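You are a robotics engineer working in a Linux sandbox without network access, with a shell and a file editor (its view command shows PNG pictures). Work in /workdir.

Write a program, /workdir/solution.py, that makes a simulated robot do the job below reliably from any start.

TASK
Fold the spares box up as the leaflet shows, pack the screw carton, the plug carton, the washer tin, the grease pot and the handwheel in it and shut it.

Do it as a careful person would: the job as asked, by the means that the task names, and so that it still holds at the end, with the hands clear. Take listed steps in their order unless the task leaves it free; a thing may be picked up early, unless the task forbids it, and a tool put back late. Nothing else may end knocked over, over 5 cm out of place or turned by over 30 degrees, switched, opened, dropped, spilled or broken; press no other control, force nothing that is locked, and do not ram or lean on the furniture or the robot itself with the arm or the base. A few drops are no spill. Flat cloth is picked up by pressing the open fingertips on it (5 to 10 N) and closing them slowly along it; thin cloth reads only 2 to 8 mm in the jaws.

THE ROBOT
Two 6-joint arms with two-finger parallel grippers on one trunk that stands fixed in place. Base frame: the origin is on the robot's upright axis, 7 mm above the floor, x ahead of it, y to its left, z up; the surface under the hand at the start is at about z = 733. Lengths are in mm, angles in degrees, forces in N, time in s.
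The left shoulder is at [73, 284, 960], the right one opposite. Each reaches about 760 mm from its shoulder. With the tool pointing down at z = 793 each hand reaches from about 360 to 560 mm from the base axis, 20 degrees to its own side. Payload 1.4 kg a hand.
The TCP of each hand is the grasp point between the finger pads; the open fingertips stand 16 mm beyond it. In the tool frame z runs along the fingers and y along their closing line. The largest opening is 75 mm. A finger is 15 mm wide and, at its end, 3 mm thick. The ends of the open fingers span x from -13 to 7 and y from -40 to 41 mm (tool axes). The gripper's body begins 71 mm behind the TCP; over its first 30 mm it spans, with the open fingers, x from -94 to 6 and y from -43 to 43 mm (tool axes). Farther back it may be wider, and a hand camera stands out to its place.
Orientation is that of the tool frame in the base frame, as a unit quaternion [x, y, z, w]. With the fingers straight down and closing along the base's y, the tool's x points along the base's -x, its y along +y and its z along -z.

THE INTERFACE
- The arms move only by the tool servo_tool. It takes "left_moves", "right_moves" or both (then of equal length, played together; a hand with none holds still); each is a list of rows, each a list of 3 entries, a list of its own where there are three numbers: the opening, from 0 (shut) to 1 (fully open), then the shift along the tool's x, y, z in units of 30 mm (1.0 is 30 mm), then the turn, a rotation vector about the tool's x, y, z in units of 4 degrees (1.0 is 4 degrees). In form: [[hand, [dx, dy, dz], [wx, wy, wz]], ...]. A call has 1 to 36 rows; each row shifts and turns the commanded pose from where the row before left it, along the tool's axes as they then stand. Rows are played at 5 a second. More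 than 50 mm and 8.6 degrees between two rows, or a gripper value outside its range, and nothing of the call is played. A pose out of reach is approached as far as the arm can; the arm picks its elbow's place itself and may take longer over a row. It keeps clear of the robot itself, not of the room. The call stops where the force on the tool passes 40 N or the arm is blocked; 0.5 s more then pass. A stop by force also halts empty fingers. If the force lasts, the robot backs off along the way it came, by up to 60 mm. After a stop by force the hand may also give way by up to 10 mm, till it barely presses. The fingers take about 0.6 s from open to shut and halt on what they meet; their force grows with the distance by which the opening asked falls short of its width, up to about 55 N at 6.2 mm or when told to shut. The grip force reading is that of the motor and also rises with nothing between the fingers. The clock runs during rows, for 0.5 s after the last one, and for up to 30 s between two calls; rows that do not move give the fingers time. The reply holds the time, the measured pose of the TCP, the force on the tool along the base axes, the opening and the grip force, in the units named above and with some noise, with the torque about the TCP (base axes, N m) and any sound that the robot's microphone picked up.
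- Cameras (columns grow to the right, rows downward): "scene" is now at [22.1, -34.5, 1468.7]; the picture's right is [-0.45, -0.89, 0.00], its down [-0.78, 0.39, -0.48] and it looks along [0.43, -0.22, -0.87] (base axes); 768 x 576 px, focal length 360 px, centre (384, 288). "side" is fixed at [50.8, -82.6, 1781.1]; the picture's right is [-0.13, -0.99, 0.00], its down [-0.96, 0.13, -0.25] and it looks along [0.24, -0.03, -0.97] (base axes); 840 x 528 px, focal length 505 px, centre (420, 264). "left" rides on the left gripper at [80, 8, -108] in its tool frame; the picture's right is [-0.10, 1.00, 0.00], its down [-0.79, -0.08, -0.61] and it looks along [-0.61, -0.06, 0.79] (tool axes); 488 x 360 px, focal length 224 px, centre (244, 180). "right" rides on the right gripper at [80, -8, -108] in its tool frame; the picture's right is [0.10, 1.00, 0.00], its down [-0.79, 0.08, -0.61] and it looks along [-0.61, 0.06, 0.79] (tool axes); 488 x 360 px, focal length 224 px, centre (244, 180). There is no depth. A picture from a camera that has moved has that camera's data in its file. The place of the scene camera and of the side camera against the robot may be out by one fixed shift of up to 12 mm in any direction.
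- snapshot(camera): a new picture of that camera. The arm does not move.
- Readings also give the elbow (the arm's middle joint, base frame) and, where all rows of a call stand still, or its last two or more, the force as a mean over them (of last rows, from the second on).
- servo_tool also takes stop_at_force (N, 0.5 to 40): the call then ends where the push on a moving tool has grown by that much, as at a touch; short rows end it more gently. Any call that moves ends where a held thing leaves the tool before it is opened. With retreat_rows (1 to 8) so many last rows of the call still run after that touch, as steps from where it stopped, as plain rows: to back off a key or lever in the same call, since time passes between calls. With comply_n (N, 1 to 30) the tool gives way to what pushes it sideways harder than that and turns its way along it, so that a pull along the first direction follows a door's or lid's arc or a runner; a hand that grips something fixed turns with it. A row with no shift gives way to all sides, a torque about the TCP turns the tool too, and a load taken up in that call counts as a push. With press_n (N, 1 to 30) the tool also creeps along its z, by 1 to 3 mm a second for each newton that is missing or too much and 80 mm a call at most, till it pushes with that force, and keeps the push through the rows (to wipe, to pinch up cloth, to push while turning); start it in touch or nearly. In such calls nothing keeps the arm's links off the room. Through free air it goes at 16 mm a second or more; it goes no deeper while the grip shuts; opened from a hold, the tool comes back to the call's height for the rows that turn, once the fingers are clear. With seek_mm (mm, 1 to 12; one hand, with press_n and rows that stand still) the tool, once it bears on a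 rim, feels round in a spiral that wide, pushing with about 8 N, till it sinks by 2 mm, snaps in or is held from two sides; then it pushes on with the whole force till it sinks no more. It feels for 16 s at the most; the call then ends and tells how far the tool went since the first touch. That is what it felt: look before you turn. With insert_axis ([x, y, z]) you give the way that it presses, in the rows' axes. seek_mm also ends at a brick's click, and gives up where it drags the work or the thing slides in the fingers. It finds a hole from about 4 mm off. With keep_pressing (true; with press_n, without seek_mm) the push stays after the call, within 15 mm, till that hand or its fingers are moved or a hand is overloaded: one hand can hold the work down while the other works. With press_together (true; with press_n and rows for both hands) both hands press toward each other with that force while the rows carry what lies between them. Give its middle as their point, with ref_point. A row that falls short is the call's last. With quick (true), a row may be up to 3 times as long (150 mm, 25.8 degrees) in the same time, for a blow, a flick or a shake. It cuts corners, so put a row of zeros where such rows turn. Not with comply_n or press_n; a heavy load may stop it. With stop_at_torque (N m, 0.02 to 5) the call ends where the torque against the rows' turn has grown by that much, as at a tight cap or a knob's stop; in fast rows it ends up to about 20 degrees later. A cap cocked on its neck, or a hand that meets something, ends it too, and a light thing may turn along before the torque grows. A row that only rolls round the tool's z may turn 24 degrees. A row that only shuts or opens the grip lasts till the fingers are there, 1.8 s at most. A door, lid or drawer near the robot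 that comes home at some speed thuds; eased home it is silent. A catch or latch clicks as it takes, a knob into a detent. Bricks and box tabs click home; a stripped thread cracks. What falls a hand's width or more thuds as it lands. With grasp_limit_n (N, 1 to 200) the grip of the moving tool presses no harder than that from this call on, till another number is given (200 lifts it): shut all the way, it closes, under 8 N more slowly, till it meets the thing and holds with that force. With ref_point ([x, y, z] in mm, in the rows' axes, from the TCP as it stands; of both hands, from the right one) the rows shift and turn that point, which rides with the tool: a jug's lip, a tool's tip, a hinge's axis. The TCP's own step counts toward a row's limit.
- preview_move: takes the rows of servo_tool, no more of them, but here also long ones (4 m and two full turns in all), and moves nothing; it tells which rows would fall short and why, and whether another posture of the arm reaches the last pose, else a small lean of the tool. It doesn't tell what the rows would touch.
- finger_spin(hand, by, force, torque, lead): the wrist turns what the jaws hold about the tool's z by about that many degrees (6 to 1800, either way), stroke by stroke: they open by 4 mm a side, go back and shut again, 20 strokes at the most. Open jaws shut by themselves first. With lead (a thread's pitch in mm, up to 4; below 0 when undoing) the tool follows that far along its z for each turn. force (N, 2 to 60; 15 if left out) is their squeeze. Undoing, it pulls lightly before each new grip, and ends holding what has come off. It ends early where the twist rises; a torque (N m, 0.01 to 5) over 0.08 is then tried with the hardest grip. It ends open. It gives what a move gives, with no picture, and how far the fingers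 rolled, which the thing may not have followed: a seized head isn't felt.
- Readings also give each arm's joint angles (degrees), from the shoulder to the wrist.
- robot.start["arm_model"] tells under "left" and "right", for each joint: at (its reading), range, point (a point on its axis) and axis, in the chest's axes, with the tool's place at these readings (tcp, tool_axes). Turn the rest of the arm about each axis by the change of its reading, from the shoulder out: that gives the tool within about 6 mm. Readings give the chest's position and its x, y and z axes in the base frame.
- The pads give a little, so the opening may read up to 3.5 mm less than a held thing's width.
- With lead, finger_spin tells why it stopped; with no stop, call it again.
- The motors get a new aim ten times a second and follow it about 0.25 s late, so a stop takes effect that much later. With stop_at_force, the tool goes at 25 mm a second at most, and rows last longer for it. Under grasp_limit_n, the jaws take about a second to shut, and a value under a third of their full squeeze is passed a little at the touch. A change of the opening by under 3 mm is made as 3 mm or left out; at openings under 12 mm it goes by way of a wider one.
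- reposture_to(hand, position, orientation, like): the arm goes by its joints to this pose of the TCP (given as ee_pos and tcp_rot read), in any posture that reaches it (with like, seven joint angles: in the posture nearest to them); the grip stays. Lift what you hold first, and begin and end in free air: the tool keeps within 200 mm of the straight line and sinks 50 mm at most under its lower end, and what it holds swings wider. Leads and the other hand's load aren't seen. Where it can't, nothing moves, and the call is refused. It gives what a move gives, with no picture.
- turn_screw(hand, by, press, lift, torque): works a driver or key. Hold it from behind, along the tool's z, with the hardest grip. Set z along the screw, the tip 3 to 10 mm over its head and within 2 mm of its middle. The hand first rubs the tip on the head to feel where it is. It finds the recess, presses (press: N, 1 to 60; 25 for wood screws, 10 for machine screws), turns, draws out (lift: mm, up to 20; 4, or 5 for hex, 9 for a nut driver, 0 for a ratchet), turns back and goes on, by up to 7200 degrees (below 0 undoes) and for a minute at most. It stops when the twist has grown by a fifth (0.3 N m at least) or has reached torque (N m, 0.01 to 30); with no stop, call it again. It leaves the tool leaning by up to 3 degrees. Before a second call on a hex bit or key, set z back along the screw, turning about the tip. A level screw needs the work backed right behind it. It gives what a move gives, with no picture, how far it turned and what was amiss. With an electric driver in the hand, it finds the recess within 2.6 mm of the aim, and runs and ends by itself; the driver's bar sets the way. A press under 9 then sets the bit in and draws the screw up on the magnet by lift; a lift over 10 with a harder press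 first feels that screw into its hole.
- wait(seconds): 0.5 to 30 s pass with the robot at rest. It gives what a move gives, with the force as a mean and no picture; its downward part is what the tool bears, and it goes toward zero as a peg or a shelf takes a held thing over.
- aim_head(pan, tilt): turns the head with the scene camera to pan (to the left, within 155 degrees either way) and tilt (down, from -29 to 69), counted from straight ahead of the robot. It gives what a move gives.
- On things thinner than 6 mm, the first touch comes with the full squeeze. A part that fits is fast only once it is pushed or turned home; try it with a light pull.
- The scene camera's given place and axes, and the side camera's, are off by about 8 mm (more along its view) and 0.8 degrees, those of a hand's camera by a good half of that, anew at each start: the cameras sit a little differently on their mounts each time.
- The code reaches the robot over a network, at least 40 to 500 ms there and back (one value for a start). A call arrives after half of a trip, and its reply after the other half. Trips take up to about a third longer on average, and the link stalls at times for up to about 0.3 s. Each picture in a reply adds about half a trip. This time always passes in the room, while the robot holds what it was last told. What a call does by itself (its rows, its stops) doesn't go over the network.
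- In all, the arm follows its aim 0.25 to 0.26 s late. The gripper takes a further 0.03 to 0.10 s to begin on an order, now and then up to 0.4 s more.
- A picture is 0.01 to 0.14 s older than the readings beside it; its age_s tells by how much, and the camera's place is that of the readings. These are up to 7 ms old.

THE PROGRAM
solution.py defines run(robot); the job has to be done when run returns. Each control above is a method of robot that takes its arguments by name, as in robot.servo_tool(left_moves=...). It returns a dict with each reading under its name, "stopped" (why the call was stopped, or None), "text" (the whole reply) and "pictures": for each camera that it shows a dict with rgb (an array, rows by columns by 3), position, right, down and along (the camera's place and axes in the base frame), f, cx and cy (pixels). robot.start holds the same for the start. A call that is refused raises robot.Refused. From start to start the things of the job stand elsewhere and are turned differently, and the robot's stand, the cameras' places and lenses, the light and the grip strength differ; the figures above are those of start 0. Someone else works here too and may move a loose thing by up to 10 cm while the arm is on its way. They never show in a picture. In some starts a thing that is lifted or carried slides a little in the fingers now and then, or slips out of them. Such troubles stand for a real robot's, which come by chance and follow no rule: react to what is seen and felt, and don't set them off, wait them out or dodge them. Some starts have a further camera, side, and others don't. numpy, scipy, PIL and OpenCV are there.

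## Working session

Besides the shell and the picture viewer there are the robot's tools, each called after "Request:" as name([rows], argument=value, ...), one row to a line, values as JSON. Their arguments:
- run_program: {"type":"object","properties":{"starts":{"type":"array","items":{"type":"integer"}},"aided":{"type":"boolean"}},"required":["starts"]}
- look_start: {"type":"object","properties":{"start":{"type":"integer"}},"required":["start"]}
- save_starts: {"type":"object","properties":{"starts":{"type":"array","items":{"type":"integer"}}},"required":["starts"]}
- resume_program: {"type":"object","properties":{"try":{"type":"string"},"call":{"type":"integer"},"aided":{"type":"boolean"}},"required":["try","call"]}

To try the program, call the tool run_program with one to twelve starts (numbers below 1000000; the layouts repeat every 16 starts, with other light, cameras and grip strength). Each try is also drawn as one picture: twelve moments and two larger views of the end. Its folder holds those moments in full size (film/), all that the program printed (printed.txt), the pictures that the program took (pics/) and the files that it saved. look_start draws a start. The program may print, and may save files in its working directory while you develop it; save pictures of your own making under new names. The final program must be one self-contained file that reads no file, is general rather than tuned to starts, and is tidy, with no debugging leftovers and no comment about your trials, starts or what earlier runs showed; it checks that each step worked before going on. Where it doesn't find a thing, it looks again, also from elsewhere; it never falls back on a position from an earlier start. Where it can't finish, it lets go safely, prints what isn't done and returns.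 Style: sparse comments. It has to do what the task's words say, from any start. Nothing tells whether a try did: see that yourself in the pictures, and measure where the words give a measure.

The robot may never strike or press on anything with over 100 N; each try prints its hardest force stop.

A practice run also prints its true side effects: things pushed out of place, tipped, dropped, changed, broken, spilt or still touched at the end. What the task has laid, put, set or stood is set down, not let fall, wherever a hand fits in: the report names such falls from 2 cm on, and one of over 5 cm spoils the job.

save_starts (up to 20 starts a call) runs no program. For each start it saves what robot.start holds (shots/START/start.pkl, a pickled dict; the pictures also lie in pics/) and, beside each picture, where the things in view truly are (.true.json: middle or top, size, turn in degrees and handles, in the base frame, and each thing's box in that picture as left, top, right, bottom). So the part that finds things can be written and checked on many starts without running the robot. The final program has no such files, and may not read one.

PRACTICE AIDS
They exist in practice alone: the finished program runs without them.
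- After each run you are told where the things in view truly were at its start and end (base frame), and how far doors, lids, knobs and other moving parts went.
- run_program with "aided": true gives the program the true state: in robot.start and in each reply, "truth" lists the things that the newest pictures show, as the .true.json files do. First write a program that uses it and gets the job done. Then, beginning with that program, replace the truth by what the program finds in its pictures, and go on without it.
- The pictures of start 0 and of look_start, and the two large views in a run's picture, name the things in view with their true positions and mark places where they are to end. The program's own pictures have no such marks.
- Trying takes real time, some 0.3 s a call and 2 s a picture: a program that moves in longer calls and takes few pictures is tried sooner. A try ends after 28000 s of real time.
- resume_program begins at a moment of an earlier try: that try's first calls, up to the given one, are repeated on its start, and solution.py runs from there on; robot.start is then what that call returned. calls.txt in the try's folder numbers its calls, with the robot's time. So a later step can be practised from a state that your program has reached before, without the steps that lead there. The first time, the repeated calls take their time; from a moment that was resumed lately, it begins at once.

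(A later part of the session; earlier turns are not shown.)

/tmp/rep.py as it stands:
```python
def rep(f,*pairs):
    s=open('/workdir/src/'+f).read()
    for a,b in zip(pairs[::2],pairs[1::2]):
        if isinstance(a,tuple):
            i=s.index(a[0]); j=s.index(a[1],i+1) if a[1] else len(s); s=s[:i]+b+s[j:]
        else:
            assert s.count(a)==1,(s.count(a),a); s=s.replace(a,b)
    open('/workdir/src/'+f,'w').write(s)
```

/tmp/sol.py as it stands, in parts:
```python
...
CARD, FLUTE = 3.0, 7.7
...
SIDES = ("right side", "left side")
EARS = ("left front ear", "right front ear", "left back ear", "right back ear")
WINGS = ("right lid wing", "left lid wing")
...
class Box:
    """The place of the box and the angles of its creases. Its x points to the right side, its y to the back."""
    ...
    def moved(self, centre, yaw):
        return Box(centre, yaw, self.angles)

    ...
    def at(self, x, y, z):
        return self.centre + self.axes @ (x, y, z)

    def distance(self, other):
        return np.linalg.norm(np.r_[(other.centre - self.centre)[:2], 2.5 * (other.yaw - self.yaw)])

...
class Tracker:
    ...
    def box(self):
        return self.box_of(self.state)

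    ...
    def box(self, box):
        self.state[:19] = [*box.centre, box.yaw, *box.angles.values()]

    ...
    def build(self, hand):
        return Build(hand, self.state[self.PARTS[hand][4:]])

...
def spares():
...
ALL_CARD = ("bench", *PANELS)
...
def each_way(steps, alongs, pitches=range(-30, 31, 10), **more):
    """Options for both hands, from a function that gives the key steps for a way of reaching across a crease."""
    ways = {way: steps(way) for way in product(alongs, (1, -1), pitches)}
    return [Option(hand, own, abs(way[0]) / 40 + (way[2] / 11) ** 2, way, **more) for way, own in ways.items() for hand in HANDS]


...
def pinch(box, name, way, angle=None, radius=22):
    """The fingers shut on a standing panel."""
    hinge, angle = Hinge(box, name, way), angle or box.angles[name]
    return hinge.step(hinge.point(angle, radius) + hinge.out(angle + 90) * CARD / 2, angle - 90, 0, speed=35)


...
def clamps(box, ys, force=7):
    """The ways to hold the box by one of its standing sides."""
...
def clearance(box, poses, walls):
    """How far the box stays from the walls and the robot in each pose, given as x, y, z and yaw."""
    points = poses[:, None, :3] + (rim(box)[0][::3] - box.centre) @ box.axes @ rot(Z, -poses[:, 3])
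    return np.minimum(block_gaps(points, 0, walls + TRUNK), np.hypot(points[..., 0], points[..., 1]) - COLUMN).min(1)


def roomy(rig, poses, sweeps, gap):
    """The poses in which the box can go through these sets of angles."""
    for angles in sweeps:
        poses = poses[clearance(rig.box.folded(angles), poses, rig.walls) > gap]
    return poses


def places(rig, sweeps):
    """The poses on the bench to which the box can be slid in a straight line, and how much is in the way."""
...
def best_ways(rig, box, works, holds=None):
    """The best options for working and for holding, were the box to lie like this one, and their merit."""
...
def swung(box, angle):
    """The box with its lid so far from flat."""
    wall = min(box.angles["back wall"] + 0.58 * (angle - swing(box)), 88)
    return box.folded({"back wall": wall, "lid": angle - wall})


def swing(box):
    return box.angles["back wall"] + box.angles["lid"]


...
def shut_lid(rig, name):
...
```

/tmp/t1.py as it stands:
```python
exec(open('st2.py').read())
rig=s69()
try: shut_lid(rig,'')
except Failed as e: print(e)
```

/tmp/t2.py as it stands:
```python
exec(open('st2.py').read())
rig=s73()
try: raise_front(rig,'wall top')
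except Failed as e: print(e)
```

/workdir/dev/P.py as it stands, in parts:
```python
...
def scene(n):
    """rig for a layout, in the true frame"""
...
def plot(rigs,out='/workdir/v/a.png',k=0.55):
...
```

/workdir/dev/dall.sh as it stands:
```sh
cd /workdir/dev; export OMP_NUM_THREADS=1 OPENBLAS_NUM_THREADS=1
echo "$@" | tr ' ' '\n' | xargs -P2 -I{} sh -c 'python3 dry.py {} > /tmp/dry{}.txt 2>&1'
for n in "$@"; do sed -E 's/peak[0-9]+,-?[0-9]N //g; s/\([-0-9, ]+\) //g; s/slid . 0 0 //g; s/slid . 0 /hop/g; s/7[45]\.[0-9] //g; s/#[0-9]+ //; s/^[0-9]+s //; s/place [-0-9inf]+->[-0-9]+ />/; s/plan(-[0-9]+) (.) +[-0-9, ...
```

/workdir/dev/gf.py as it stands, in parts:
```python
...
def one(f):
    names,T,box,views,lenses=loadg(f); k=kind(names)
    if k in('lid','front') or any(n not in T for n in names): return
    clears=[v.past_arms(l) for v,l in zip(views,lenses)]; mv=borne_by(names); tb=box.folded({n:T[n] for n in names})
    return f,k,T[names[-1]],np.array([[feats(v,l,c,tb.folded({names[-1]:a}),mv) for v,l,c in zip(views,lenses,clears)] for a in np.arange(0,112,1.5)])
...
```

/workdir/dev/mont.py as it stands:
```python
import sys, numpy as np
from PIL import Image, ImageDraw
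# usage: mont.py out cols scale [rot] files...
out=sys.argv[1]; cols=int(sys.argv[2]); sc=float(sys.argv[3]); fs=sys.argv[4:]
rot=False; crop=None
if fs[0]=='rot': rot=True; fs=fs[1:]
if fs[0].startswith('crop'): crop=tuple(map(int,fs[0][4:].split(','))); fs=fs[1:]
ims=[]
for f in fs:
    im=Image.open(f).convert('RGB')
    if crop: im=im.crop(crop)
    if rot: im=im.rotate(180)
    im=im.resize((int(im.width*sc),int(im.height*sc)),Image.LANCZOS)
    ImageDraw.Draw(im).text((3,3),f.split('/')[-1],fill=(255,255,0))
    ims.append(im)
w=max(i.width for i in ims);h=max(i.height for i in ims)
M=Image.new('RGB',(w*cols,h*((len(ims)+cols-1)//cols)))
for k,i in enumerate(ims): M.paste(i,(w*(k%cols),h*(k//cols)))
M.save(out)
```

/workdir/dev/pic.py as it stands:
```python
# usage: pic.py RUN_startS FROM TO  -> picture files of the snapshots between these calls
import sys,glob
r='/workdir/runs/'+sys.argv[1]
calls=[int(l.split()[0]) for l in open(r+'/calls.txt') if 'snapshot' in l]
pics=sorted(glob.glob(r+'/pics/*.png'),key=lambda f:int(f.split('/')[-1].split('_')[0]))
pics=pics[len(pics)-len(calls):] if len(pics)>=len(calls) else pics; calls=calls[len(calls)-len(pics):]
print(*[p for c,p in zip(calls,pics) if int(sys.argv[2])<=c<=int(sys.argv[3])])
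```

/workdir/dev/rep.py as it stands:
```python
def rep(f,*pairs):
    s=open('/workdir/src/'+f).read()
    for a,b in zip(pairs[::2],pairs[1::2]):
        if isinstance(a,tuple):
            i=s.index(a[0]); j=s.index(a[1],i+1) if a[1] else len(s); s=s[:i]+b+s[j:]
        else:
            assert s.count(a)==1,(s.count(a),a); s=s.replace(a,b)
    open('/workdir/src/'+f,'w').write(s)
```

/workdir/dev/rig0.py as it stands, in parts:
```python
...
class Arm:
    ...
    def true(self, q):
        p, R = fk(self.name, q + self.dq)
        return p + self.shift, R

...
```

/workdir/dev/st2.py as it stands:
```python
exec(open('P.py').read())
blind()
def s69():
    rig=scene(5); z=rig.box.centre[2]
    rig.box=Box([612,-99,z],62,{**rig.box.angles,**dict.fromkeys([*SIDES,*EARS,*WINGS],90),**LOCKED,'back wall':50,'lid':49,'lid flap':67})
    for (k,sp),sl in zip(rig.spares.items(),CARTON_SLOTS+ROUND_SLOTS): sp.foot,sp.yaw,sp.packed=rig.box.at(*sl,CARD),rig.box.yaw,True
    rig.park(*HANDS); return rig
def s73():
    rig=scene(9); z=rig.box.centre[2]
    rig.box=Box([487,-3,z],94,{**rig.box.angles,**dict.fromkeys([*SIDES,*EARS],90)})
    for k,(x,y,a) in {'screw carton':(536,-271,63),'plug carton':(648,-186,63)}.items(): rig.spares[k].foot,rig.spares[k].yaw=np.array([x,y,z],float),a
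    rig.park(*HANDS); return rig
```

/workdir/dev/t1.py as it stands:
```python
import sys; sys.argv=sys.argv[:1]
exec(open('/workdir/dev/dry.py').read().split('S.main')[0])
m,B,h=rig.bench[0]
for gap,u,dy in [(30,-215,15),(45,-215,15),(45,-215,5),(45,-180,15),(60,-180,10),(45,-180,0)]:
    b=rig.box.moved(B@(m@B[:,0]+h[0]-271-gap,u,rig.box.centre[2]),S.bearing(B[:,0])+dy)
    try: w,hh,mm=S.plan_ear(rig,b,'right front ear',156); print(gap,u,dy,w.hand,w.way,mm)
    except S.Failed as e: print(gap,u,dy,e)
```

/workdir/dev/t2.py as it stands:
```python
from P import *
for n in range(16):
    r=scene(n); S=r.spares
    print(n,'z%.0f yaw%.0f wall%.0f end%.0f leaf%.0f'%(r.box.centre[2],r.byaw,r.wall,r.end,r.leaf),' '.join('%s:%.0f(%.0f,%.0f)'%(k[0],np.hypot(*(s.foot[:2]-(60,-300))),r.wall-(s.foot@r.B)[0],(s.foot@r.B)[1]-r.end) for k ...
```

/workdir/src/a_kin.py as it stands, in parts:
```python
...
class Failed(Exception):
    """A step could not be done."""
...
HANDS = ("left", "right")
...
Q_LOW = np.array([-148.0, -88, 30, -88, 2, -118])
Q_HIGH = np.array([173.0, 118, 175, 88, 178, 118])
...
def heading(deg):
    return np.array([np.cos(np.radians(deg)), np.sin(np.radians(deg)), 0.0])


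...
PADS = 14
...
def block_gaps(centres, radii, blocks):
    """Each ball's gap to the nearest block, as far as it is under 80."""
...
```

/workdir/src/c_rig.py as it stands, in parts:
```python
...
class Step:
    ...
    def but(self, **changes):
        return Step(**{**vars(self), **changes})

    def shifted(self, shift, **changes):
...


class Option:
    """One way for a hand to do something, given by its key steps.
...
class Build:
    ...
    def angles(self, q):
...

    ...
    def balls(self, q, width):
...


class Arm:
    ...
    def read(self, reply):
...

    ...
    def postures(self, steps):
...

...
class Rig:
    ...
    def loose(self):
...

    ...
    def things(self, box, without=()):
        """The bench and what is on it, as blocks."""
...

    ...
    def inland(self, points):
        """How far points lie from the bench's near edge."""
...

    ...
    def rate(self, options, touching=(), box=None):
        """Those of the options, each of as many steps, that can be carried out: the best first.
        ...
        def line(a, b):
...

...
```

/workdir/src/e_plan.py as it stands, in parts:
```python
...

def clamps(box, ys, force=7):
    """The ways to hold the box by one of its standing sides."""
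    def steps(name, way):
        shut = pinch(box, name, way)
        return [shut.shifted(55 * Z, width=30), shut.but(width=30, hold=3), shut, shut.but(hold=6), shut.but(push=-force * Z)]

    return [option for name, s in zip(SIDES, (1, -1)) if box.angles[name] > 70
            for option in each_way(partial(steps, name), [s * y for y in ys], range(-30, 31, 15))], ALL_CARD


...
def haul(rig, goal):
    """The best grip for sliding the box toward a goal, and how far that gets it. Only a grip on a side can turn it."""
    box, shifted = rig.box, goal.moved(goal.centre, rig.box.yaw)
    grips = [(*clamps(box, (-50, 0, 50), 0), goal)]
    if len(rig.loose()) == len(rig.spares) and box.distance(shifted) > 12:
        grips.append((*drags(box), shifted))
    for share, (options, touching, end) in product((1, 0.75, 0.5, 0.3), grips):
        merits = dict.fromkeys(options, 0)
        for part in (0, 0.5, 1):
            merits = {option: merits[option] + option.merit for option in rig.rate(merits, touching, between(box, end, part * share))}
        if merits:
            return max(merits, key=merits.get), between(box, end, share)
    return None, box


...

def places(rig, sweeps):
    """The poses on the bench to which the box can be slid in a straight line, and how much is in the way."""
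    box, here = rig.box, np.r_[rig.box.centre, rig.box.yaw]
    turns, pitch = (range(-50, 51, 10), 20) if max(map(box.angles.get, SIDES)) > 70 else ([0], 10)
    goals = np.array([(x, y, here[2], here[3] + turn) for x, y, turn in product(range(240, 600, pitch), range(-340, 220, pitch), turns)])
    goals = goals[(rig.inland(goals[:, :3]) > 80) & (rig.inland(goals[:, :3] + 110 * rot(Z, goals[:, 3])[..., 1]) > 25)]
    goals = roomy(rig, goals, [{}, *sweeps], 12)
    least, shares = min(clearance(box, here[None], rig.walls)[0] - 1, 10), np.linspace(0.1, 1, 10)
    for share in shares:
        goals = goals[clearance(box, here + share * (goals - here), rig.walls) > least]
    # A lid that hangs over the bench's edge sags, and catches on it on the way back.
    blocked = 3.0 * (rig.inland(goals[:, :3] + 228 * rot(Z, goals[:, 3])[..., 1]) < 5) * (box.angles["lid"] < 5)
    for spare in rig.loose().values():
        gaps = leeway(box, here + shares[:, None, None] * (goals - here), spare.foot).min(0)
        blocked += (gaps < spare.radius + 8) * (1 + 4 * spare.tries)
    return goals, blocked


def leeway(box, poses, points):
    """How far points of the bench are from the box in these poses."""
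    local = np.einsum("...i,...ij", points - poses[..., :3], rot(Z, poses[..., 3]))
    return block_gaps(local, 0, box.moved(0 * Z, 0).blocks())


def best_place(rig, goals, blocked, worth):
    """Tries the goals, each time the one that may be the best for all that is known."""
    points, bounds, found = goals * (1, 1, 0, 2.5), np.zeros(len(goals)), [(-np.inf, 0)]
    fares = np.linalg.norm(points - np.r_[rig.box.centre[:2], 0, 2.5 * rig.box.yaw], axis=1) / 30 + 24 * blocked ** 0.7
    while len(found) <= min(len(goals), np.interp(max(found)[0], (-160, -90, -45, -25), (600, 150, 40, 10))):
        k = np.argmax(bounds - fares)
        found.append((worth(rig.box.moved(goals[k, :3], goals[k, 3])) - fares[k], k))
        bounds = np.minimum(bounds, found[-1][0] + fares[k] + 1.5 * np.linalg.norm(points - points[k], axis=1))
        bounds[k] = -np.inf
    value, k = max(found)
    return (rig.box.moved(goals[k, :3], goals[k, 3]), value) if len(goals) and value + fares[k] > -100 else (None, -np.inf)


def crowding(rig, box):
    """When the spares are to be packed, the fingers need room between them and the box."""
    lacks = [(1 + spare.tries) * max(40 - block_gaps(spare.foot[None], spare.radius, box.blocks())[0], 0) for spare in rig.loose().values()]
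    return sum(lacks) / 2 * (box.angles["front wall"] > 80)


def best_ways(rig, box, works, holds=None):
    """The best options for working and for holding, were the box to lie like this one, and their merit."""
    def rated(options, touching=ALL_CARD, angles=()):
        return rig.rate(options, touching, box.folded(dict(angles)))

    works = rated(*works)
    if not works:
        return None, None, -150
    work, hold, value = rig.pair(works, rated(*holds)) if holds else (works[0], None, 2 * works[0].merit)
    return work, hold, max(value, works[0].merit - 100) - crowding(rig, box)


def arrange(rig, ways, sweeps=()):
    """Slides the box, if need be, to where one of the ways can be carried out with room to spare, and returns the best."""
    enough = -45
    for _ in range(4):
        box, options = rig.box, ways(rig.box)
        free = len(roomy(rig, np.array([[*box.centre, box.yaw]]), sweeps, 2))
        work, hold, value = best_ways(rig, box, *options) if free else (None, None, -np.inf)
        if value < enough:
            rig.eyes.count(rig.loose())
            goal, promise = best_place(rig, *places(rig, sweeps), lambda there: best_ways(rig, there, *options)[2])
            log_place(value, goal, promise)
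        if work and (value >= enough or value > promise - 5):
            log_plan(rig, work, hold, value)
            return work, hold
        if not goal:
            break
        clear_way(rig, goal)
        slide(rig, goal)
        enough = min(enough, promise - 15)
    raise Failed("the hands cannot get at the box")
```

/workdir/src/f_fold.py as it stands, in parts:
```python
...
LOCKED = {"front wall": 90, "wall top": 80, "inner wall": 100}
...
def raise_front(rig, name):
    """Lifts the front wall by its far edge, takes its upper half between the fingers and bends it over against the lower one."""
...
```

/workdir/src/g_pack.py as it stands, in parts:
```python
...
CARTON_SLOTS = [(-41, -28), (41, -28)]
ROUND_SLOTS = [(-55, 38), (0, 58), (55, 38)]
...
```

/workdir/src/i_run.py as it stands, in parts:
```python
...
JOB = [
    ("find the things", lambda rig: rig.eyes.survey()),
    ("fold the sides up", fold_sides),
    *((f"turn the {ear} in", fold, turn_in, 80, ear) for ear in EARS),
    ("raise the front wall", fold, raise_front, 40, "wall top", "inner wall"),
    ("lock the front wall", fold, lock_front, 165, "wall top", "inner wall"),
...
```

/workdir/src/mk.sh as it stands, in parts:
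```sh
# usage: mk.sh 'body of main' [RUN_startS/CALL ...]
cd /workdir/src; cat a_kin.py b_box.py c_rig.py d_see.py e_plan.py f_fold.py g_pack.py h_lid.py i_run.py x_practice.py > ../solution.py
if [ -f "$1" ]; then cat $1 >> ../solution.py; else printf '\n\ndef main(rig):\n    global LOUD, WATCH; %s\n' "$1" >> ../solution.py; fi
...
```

View /workdir/v/a.png

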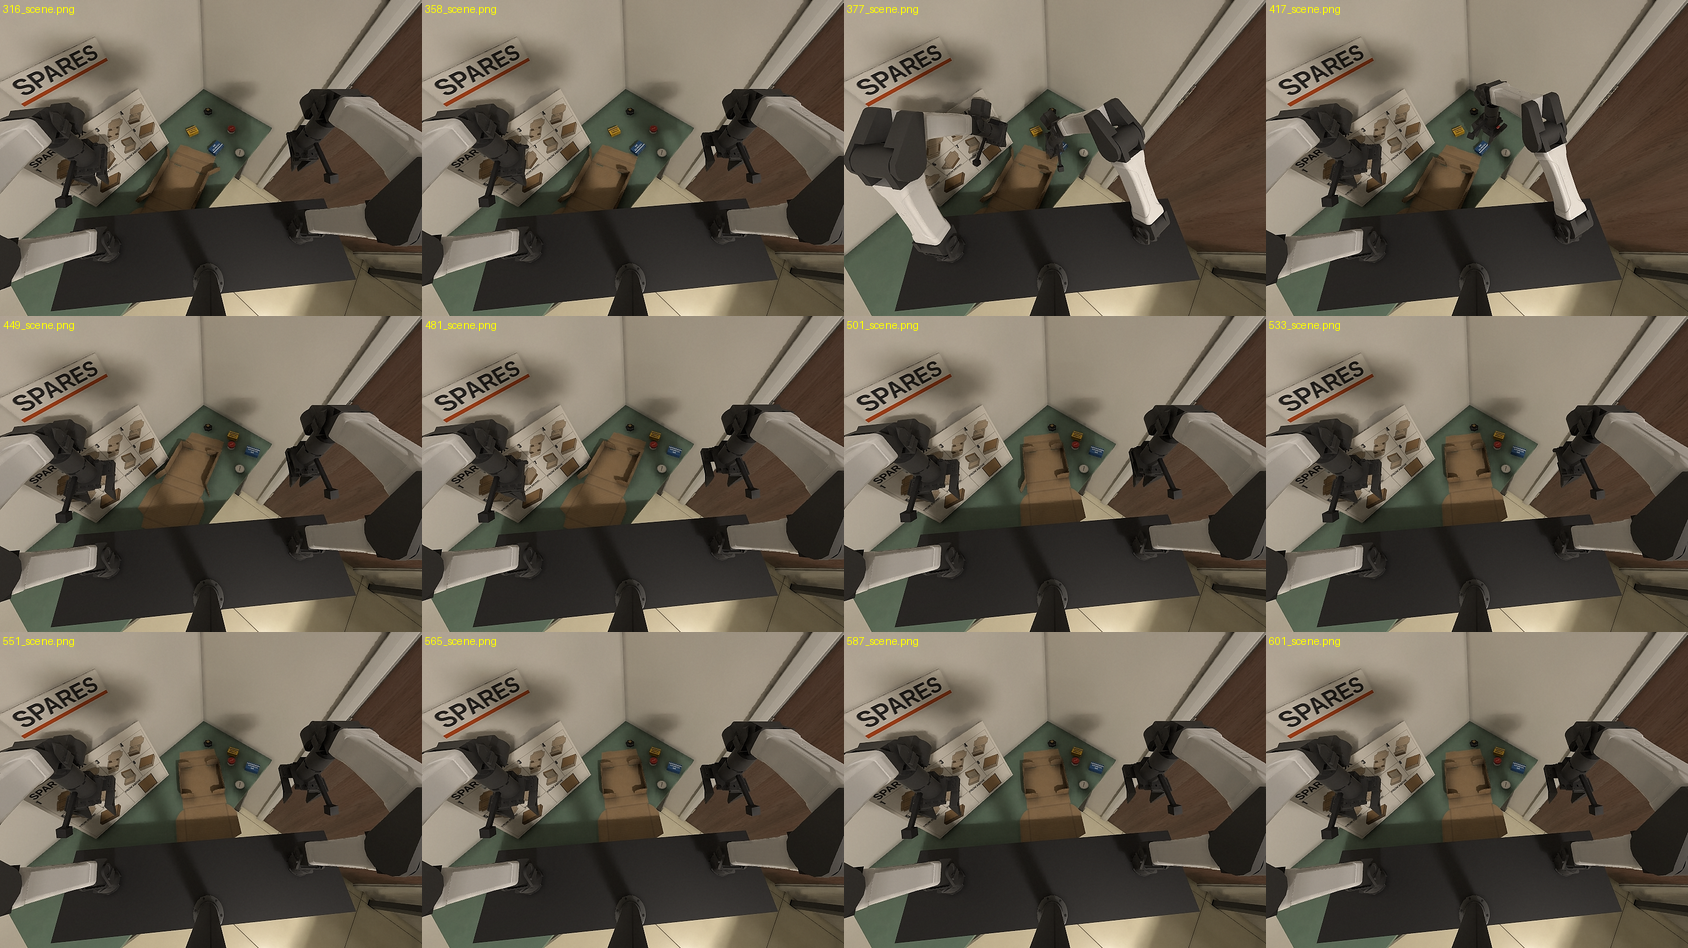

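```bash
cd /workdir/dev; cat >> /tmp/t2.py <<'E'
rig=s73(); g,b=places(rig,()); print(len(g),g.min(0),g.max(0), clearance(rig.box,np.r_[rig.box.centre,rig.box.yaw][None],rig.walls))
plot([rig,s69()])
E
(time python3 - < /tmp/t1.py) > /tmp/o1 2>&1 & (time python3 - < /tmp/t2.py) > /tmp/o2 2>&1; wait; cat /tmp/o1 /tmp/o2 | grep -v -e user -e sys -e '^$'; tail -75 ../runs/156_start73/calls.txt | awk 'NR>1{d=$2-p; if(d>2) printf "%s:%d ", $1, d} {p=$2}'; grep -n "^TRUNK\|^COLUMN" -A2 ../src/*.py | head
```

```text
place -150->-15 560,-100,22 place -150->-15 560,-100,22 place -150->-15 560,-100,22 place -150->-15 560,-100,22 the hands cannot get at the box
real	0m14.246s
place -150->-inf None the hands cannot get at the box
491 [ 380. -160.  749.   44.] [580.  80. 749. 144.] [41.5]
real	0m9.187s
511:4 512:3 514:4 516:6 519:4 520:4 523:4 524:4 526:4 528:4 531:3 532:4 535:4 536:4 538:4 540:4 543:4 544:6 547:7 548:4 550:4 552:4 555:4 556:4 559:4 560:4 562:4 564:4 567:4 568:4 571:4 572:4 574:4 576:7 579:5 580:6 583:7 ../src/a_kin.py:157:COLUMN = 80.0
../src/a_kin.py:158:TRUNK = [block(0 * Z, np.eye(3), low, high) for low, high in (
../src/a_kin.py-159-    ((-65, -410, 792), (164, 410, 856)), ((-70, -45, 0), (45, 45, 1500)),
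../src/a_kin.py-160-    ((-20, 225, 850), (125, 375, 1050)), ((-20, -225, 850), (125, -375, 1050)))]
```

View /workdir/v/a.png

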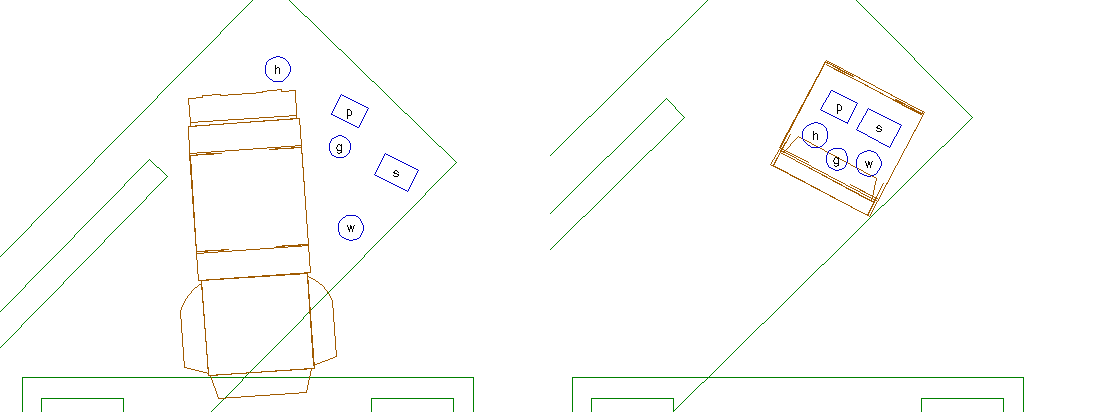

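```bash
cd /workdir/dev; python3 mont.py /workdir/v/a.png 5 0.5 $(ls ../runs/156_start69/pics/*.png | awk -F/ '{n=$NF+0; if(n>=1186 && n<=1274) print}' | sort -V | grep -v side); python3 - <<'E'
exec(open('st2.py').read())
rig=s73(); got=[]
def grab(rig,ways,sweeps=()): got.append(ways); raise Failed('x')
arrange=grab
try: raise_front(rig,'wall top')
except Failed: pass
box=rig.box; options=got[0](box); here=np.r_[box.centre,box.yaw]
goals=np.array([(x,y,here[2],a) for x,y,a in product(range(240,600,20),range(-340,220,20),range(-10,200,10))])
goals = goals[(rig.inland(goals[:, :3]) > 80) & (rig.inland(goals[:, :3] + 110 * rot(Z, goals[:, 3])[..., 1]) > 25)]
goals = roomy(rig, goals, [{}], 12); print(len(goals))
v=np.array([best_ways(rig,box.moved(g[:3],g[3]),*options)[2] for g in goals])
for k in np.argsort(-v)[:40:2]:
    g=goals[k]; print(g[[0,1,3]],round(v[k]),clearance(box,np.linspace(here,g,11),rig.walls).min().round())
print((v>-100).sum())
E
```

```text
735
[360. -40.  30.] -24 6.0
[360. -20.  40.] -26 -2.0
[380. -60. 180.] -27 -5.0
[360. -40. 180.] -27 -9.0
[400. -80. 180.] -27 -2.0
[380. -60. 190.] -27 -7.0
[340.   0. 180.] -27 -11.0
[320.  20. 170.] -27 -13.0
[360. -60. 190.] -28 -5.0
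[400. -20. 190.] -28 -14.0
[340.   0.  30.] -28 2.0
[320.   0. 180.] -28 -9.0
[320.  20. 180.] -28 -11.0
[340.   0. 190.] -28 -12.0
[300.  40. 180.] -28 -15.0
[360. -40. 190.] -28 -7.0
[380. -20. 190.] -28 -11.0
[340.  20. 180.] -28 -13.0
[400. -40. 180.] -29 -10.0
[360. -20. 190.] -29 -9.0
87
```

View /workdir/v/a.png

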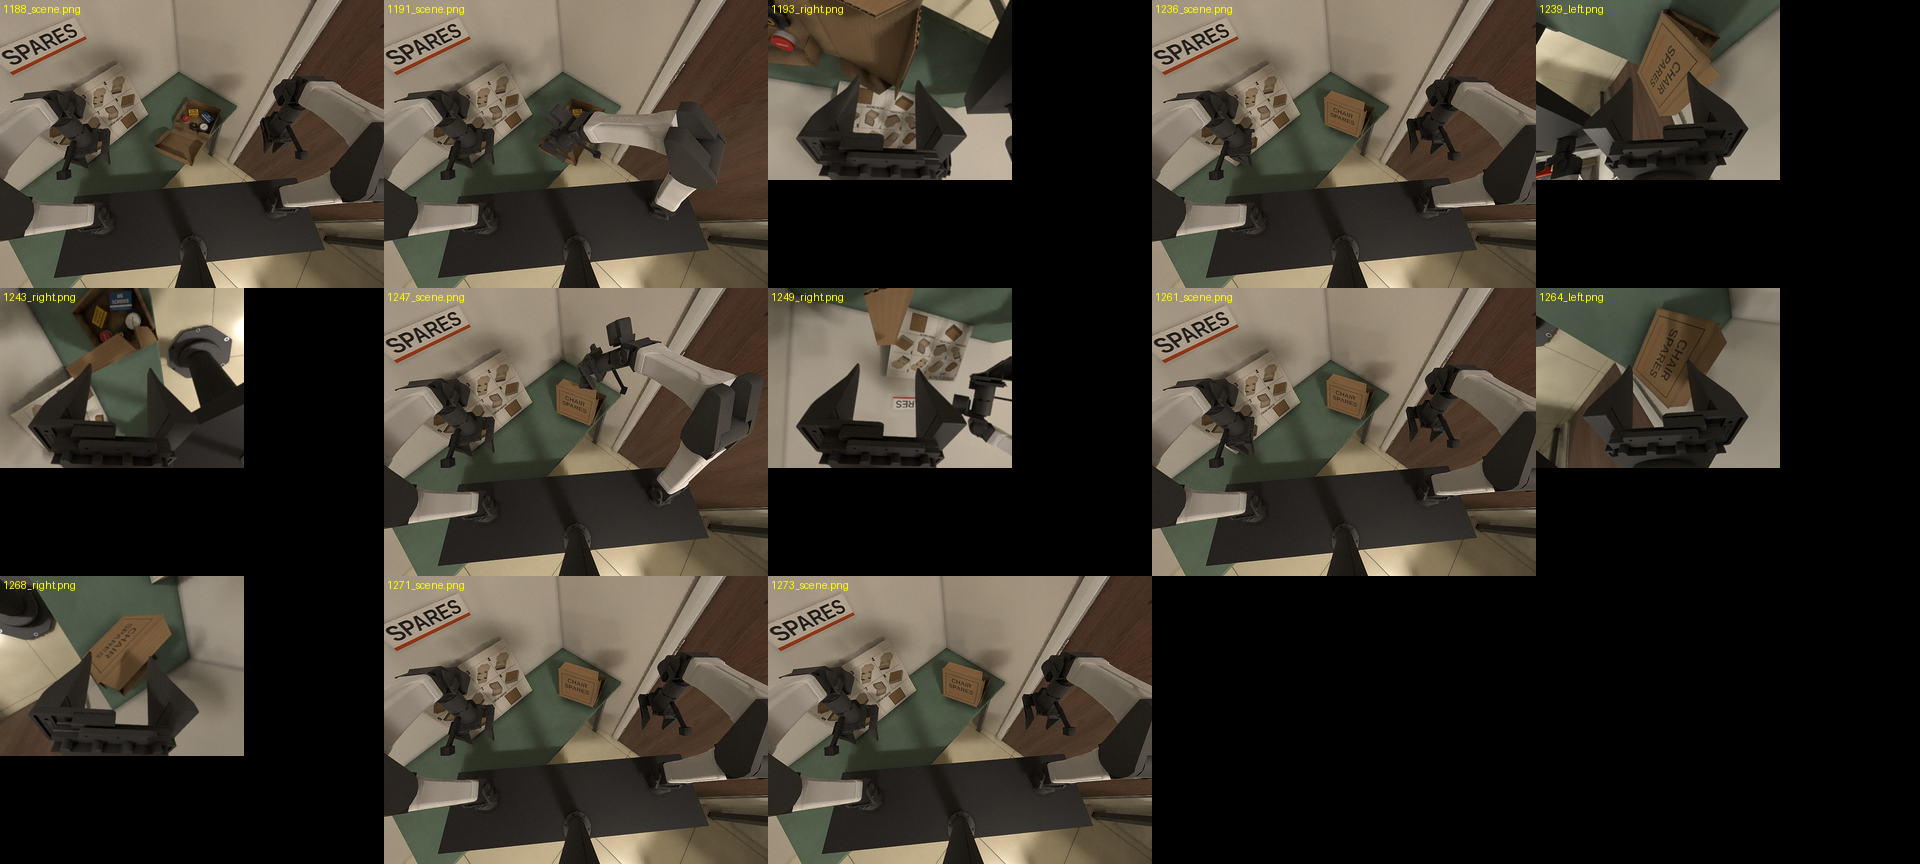

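```bash
cd /workdir/dev; python3 - <<'E'
exec(open('st2.py').read())
rig=s69(); box=rig.box
def steps(name, way, lean=0):
    shut = pinch(box, name, way)
    return [shut.shifted(55 * Z, width=30), shut.but(width=30, hold=3), shut]
for d in (0,25,50):
  box=rig.box=s69().box.moved(np.array([612,-99,rig.box.centre[2]])+d*heading(62-90),62)
  print('shift',d)
  for name in (*SIDES,'front wall'):
    for along in (-75,-50,-25,0,25,50,75):
        o=rig.rate([Option(h,steps(name,w),0,w) for h in HANDS for w in product([along],(1,-1),range(-60,61,10))],ALL_CARD)
        if o: print(' ',name,along,[(x.hand[0],x.way[1:],round(x.merit)) for x in o[:4]])
box=rig.box=s69().box
arm=rig.arms['right']
for w in product((50,),(1,-1),(-30,-15,0,15,30)):
    st=steps('left side',w); q=arm.postures(st); true,r=arm.build.balls(q,30)
    g=block_gaps(true[:,PADS:-4],r[PADS:-4],rig.things(box)); gw=block_gaps(true,r,rig.walls)
    print(w,np.minimum(q-Q_LOW,Q_HIGH-q).min().round(),g.min().round(),PADS+g.min(0).argmin(),gw.min().round())
E
```

```text
shift 0
shift 25
shift 50
(50, 1, -30) -103.0 80.0 14 80.0
(50, 1, -15) -73.0 80.0 14 76.0
(50, 1, 0) -49.0 28.0 14 36.0
(50, 1, 15) -25.0 1.0 35 18.0
(50, 1, 30) 25.0 -6.0 35 38.0
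(50, -1, -30) -74.0 78.0 15 63.0
(50, -1, -15) -39.0 -1.0 21 8.0
(50, -1, 0) -22.0 11.0 29 -1.0
(50, -1, 15) -20.0 -8.0 32 31.0
(50, -1, 30) -20.0 -33.0 36 71.0
```

```bash
cd /workdir/dev; for r in 144 145 151; do for d in ../runs/${r}_*; do s=${d##*start}; n=$(sed -n '/#1[34] *$/,$p' $d/log.txt | grep -c "lag"); [ $n -ge 1 ] && echo "$s: $(grep lag $d/log.txt | sed -E 's/^[0-9]+s <bw@([0-9]+)>/\1/; s/place [-0-9inf]+->[-0-9]+ //g; s/slid . [0-9]+ [0-9]+ //g; s/lag \[[^]]*\] //g; s/ g [-0-9a-z\/,]+//g; s/=>.*\] -?[0-9]+//; s/\[[0-9]+ STOP[^]]*\]//g; s/DRIFT [a-z]+ \[[^]]*\]//g; s/plan//; s/  +/ /g' | cut -c1-90 | tr '\n' '|')"; done; done
```

```text
17: 1272 460,-100,41 -8 r (0, -1, -10) -0,139 wt80/86 iw99/103 bw88/87 l94/94 lbe89/85 rfe90/8|
18: 1200 -16 r (30, -1, -30) 0,139 bw88/85 l95/93 lf85/89 lbe90/86 rfe90/86 |
19: 1061 480,-100,34 -7 r (0, -1, -20) 0,139 bw88/88 l95/94 lf85/89 lbe89/86 |
20: 1036 560,20,138 -13 l (0, 1, 30) 0,139 wt80/84 bw88/88 l95/94 lf85/81 rbe90/86 |
22: 1149 480,-140,52 -5 r (0, -1, -10) 0,139 bw88/88 l95/94 lf85/89 lbe89/84 rfe90/86 rbe89/86|
25: 1156 440,-100,37 -5 r (0, -1, -10) 0,139 wt80/85 bw88/86 l95/95 lf85/93 |
26: 1415 540,-40,44 -10 r (30, -1, -20) 0,139 FAILED the lid does not come down [1446 LEAFLET |1454 480,-60,58 -8 r (0, -1, -20) 0,139 FAILED the lid does not come down GLOST [0, 0, 42,|
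28: 978 460,0,134 -16 l (30, 1, 30) 0,139 bw88/86 l95/92 lf85/91 lbe90/86 |
32: 983 500,0,47 -11 r (30, -1, -20) 0,139 bw88/87 l95/95 lf85/89 lfe90/86 rfe90/86 |
33: 1061 440,-100,41 -10 r (0, -1, -10) 0,139 bw89/89 l93/86 lf87/81 |1115 -4 r (0, -1, -10) -0,139 bw89/86 l93/94 lf87/81 lbe90/85 |
39: 1052 500,-40,64 -25 r (30, -1, -30) 0,139 bw88/87 l95/96 lfe90/85 rbe89/84 |
40: 1009 560,-120,19 -14 r (30, -1, -30) -0,139 bw88/87 l95/94 lf85/81 lbe90/85 |
41: 1199 480,0,134 -11 l (-30, 1, 20) -0,139 [1260 LEAFLET 3] UNSURE 85 [9.5] wt80/84 bw11/10 |1268 520,0,137 -11 l (-30, 1, 20) 0,139 GLOST [11, 11, 11, 0, 0, 0, 0, 0] [73, 73, 68, 22,|
42: 1100 440,-100,17 -15 r (0, -1, -30) 0,139 wt80/84 bw88/86 l94/91 lfe90/85 |
43: 1390 -12 r (-30, -1, -30) -0,139 wt80/84 iw99/103 bw88/87 l95/92 lf85/89 lfe90/86 rfe90/83|
45: 1090 500,-40,46 -9 r (0, -1, -20) 0,139 bw88/87 l95/95 lf85/89 lfe90/86 lbe89/86 rbe89/86 |
47: 1045 -14 r (-30, -1, -30) -0,139 wt80/85 bw88/87 l94/93 lfe90/85 rfe90/86 |
48: 1010 460,-60,49 -10 r (0, -1, -10) 0,139 |
49: 1007 460,-180,33 -7 r (0, -1, -10) -0,139 |1067 -5 r (0, -1, -10) 0,139 |
51: 1118 500,-20,61 -14 r (0, -1, -30) 0,139 |
52: 1057 480,-80,34 -9 r (0, -1, -20) 0,139 |
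54: 1097 -23 r (30, -1, -30) -0,139 |
55: 1082 520,120,145 -8 l (0, 1, 20) -0,139 |
57: 1043 460,20,136 -12 l (0, 1, 20) -0,139 |
58: 1085 460,-120,46 -8 r (-30, -1, -10) 0,139 |
62: 1016 -13 r (30, -1, -30) -0,139 |
63: 1087 540,-80,35 -9 r (30, -1, -20) 0,139 |
```

```bash
cd /workdir/dev; cat > /tmp/t3.py <<'E'
exec(open('st2.py').read())
LOUD=False
def state(n,x,y,yaw,bw=50,lid=49):
    rig=scene(n); z=rig.box.centre[2]
    rig.box=Box([x,y,z],yaw,{**rig.box.angles,**dict.fromkeys([*SIDES,*EARS,*WINGS],90),**LOCKED,'back wall':bw,'lid':lid,'lid flap':67})
    for (k,sp),sl in zip(rig.spares.items(),CARTON_SLOTS+ROUND_SLOTS): sp.foot,sp.yaw,sp.packed=rig.box.at(*sl,CARD),rig.box.yaw,True
    return rig
got=[]
def grab(rig,ways,sweeps=()): got.append(ways); raise Failed('x')
arrange=grab
def wide(box):
    def steps(name, way):
        shut = pinch(box, name, way)
        return [shut.shifted(55 * Z, width=30), shut.but(width=30, hold=3), shut]
    return [o for name,s in zip(SIDES,(1,-1)) for o in each_way(partial(steps,name),[s*y for y in (-70,-50,-25,0,25,50)],range(-45,46,15))]
for n,x,y,a in [(5,580,-100,62),(5,500,20,60),(1,460,-100,41),(4,560,20,138),(6,480,-140,52),(10,540,-40,44),(10,480,-60,58),(12,460,0,134),(7,500,-40,64),(8,560,-120,19),(9,480,0,134),(10,440,-100,17),(3,500,-20,61),(7,520,120,145),(15,540,-80,35),(1,460,-180,33)]:
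    rig=state(n,x,y,a); b0=rig.box
    try: shut_lid(rig,'')
    except Failed: pass
    opts=got[-1](b0); cl=clamps(b0,(-50,0,50),0)[0]; wd=wide(b0); out=''
    for f in (0,25,50):
        for t in (-10,0,10):
            b=b0.moved(b0.centre-f*b0.axes[:,1],a+t)
            out+=('S' if best_ways(rig,b,*opts)[0] else '.')+('h' if rig.rate(cl,ALL_CARD,b) else 'w' if rig.rate(wd,ALL_CARD,b) else '.')+' '
        out+='| '
    print(n,x,y,a,out)
E
python3 - < /tmp/t3.py
```

```text
5 580 -100 62 .. .. .. | .. .. .. | .. .. .. | 
5 500 20 60 Sh Sh S. | Sh S. .. | Sh .. .. | 
1 460 -100 41 Sh Sh Sh | Sh Sh S. | Sh Sw S. | 
4 560 20 138 S. Sh Sh | .. Sw Sh | .. S. .. | 
6 480 -140 52 Sh Sh Sh | Sh Sh Sh | Sh Sh Sh | 
10 540 -40 44 Sh Sh S. | .h .. .. | .. .. .. | 
10 480 -60 58 Sh S. S. | Sw S. S. | .. .. .. | 
12 460 0 134 Sh Sh Sh | Sw Sh Sh | .. .w Sh | 
7 500 -40 64 Sh Sh S. | Sh S. .. | S. .. .. | 
8 560 -120 19 Sh Sh Sh | Sh .h .h | .h .h .h | 
9 480 0 134 Sh Sh Sh | S. Sh Sh | S. Sw Sh | 
10 440 -100 17 Sh Sh Sh | Sh Sh Sh | .h .h Sh | 
3 500 -20 61 Sh Sh S. | Sh Sh .. | Sh S. .. | 
7 520 120 145 S. Sh Sh | S. Sw Sh | S. S. .w | 
15 540 -80 35 Sh Sh Sh | Sh Sh Sh | Sh Sh Sh | 
1 460 -180 33 .h .h .w | .w .. .. | .. .. .. | 
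```

```bash
cd /workdir/dev; grep -n "clamps(\|places(\|best_place(" ../src/[a-x]_*.py | cut -c1-120; python3 - <<'E'
from rep import rep
rep('e_plan.py',('def places(rig, sweeps):','def leeway('),'''def places(rig, sweeps, turn):
    """The poses on the bench in which the box has room, turned by so much at the most."""
    box = rig.box
    turns, pitch = (range(-turn, turn + 1, 10), 20) if max(map(box.angles.get, SIDES)) > 70 else ([0], 10)
    goals = np.array([(x, y, box.centre[2], box.yaw + by) for x, y, by in product(range(240, 600, pitch), range(-340, 220, pitch), turns)])
    goals = goals[(rig.inland(goals[:, :3]) > 80) & (rig.inland(goals[:, :3] + 110 * rot(Z, goals[:, 3])[..., 1]) > 25)]
    return roomy(rig, goals, [{}, *sweeps], 12)


def in_line(rig, box, goals):
    """Those of the poses to which the box can be slid in a straight line."""
    here = np.r_[box.centre, box.yaw]
    least = min(clearance(box, here[None], rig.walls)[0] - 1, 10)
    for share in np.linspace(0.1, 1, 10):
        goals = goals[clearance(box, here + share * (goals - here), rig.walls) > least]
    return goals


def effort(rig, box, goals):
    """What it costs to slide the box to each of these poses, with all that is in the way."""
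    here = np.r_[box.centre, box.yaw]
    # A lid that hangs over the bench's edge sags, and catches on it on the way back.
    blocked = 3.0 * (rig.inland(goals[:, :3] + 228 * rot(Z, goals[:, 3])[..., 1]) < 5) * (box.angles["lid"] < 5)
    for spare in rig.loose().values():
        gaps = leeway(box, np.linspace(here, goals, 11)[1:], spare.foot).min(0)
        blocked += (gaps < spare.radius + 8) * (1 + 4 * spare.tries)
    return np.linalg.norm((goals - here) * (1, 1, 0, 2.5), axis=1) / 30 + 24 * blocked ** 0.7


''','def best_place(rig, goals, blocked, worth):','def best_place(rig, goals, worth):',
'''    fares = np.linalg.norm(points - np.r_[rig.box.centre[:2], 0, 2.5 * rig.box.yaw], axis=1) / 30 + 24 * blocked ** 0.7
''','''    fares = effort(rig, rig.box, goals)
''','def crowding(rig, box):','''def next_place(rig, sweeps, worth):
    """Where to slide the box, and what that promises. If no good place lies in a straight line, it is a stop on the way to one."""
    box = rig.box
    stops = in_line(rig, box, places(rig, (), 50))
    goal, promise = best_place(rig, roomy(rig, stops, sweeps, 12), worth)
    if goal or not len(stops):
        return goal, promise
    goal, promise = best_place(rig, places(rig, sweeps, 110), worth)
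    if goal:
        linked = in_line(rig, goal, stops)
        stops = linked if len(linked) else stops
        stop = stops[np.argmin(effort(rig, box, stops) + 2 * effort(rig, goal, stops))]
        goal = box.moved(stop[:3], stop[3])
    return goal, promise


def crowding(rig, box):''','def best_ways(rig','''def stranding(rig, box):
    """A lid that fails to shut pushes the box on and stays half up. There should then still be a grip to slide it back by."""
    if swing(box) < 24:
        return 0
    grips, ajar = clamps(rig.box), swung(box, 100)
    return 20 * sum(not rig.rate(*grips, ajar.moved(box.at(0, -30, 0), box.yaw + turn)) for turn in (-10, 10))


def best_ways(rig''','- crowding(rig, box)\n','- crowding(rig, box) - stranding(rig, box)\n',
'best_place(rig, *places(rig, sweeps), lambda','next_place(rig, sweeps, lambda',
'''        enough = min(enough, promise - 15)
''','''        enough = min(enough, promise - 15) if rig.box.distance(box) > 5 else -np.inf
''','''        if value < enough:
''','''        if value < enough or not work:
''','def clamps(box, ys, force=7):','def clamps(box):',
'''shut, shut.but(hold=6), shut.but(push=-force * Z)]

    return [option for name, s in zip(SIDES, (1, -1)) if box.angles[name] > 70
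            for option in each_way(partial(steps, name), [s * y for y in ys], range(-30, 31, 15))], ALL_CARD''',
'''shut, shut.but(hold=6), shut]

    return [option for name in SIDES if box.angles[name] > 70
            for option in each_way(partial(steps, name), (-50, 0, 50), range(-30, 31, 15))], ALL_CARD''',
'clamps(box, (-50, 0, 50), 0)','clamps(box)')
E
cat > /tmp/t2.py <<'E'
exec(open('st2.py').read())
rig=s73()
for k in range(5,15): _,f,*args=JOB[k+1]; f(rig,*args)
E
(time python3 - < /tmp/t2.py) 2>&1 | cut -c1-200; FROM=14 sh dall.sh 0 1 2 3 4 5 6 7 8 9 10 11 12 13 14 15 | cut -c1-110; grep -n "" ../runs/156_start69/calls.txt | sed -n '1125,1175p' | awk '{printf "%s:%s ", $2, substr($4,1,2)}'; python3 pic.py 156_start69 1125 1175 | sed 's/[^ ]*\///g'
```

```text
../src/e_plan.py:65:def clamps(box, ys, force=7):
../src/e_plan.py:119:    grips = [(*clamps(box, (-50, 0, 50), 0), goal)]
../src/e_plan.py:163:def places(rig, sweeps):
../src/e_plan.py:187:def best_place(rig, goals, blocked, worth):
../src/e_plan.py:227:            goal, promise = best_place(rig, *places(rig, sweeps), lambda there: best_ways(rig, ther

0s wt place -150->-42 380,60,44 slid r 0 0 place -150->-32 340,40,34 slid l 0 0 plan-29 r (0, 1, 9) 25,50 peak79,2N 
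13s wt plan-23 r (20, 1, 10) -0,50 plan-4 l (0, -1, -10)  plan-5 l (0, 1, 0)  plan-23 r (20, 1, 10) -0,50 W 9 9 9 9 9 9 9 9 9 9 9 9 9 9 9 9 9 
15s p | washer tin place -53->-29 360,20,44 slid l 0 0 plan-27 r   -19 | screw carton plan-27 r   -40 | grease pot plan-27 r   -23 | plug carton plan-27 r   draw -24 | handwheel plan-27 r   draw -15 
18s lf place -inf->-53 520,-180,34 slid r 0 0 place -71->-54 580,-200,44 slid r 0 0 plan-52 l (-55, -1, 20) 0,245 peak47,1N peak121,0N 
105s rlw place -150->-23 540,-120,64 slid r 0 0 plan-18 l (15, -1, -9) -50,243 peak47,1N peak162,2N 
108s llw place -150->-34 580,-180,44 slid r 0 0 plan-28 r (20, 1, 9) 50,243 peak47,1N peak163,1N 
114s l plan-6 l (0, -1, 0) -0,118 
114s bw place -105->-23 420,-100,14 slid r 0 0 plan-17 l (-40, -1, -30) 0,10 
117s bw plan-18 r (0, -1, -30) 0,139 lag [-1.  1. -0.] lag [-1.  1. -0.] lag [-1.  1.  0.] lag [-1.  1.  0.] 
real	1m58.081s
user	3m40.234s
sys	0m0.995s
== 0 bw >380,-160,6 -5r lag  

== 1 bw >480,20,140 -11l lag  

== 2 bw >400,-200,-1 -6r lag  

== 3 bw >480,60,47 -16r lag  

== 4 bw -15r lag  

== 5 bw >460,60,50 -13r lag  

== 6 bw >440,-80,51 -6r lag  

== 7 bw >460,-40,52 -10r lag  

== 8 bw -15r lag  

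== 9 bw -12r lag  

== 10 bw -14r lag  

== 11 bw -10r lag  

== 12 bw -15r lag  

== 13 bw >460,-100,55 -5r lag  

== 14 bw >420,-60,30 -8r lag  

== 15 bw -15r lag  

2374.4:se 2381.8:se 2385.1:se 2389.2:se 2393.0:se 2394.2:wa 2394.5:sn 2400.6:se 2401.8:wa 2402.0:sn 2406.1:se 2411.9:se 2413.1:wa 2413.4:sn 2419.5:se 2425.7:wa 2426.0:sn 2431.2:se 2432.4:wa 2432.7:sn 2434.1:wa 2434.3:sn 2443.4:se 2449.2:se 2452.6:se 2453.8:wa 2454.0:sn 2458.4:se 2459.7:wa 2459.9:sn 2461.3:wa 2461.5:sn 2469.7:se 2471.0:se 2477.9:se 2480.2:se 2483.0:se 2484.9:se 2486.9:se 2488.8:se 2490.0:se 2492.3:se 2493.3:se 2494.2:se 2495.9:se 2496.8:se 2497.8:se 2498.8:se 2500.1:se 2501.8:se 2502.7:se 1168_scene.png 1171_left.png 1175_right.png 1178_scene.png 1181_scene.png 1183_right.png 1188_scene.png 1191_scene.png 1193_right.png
```

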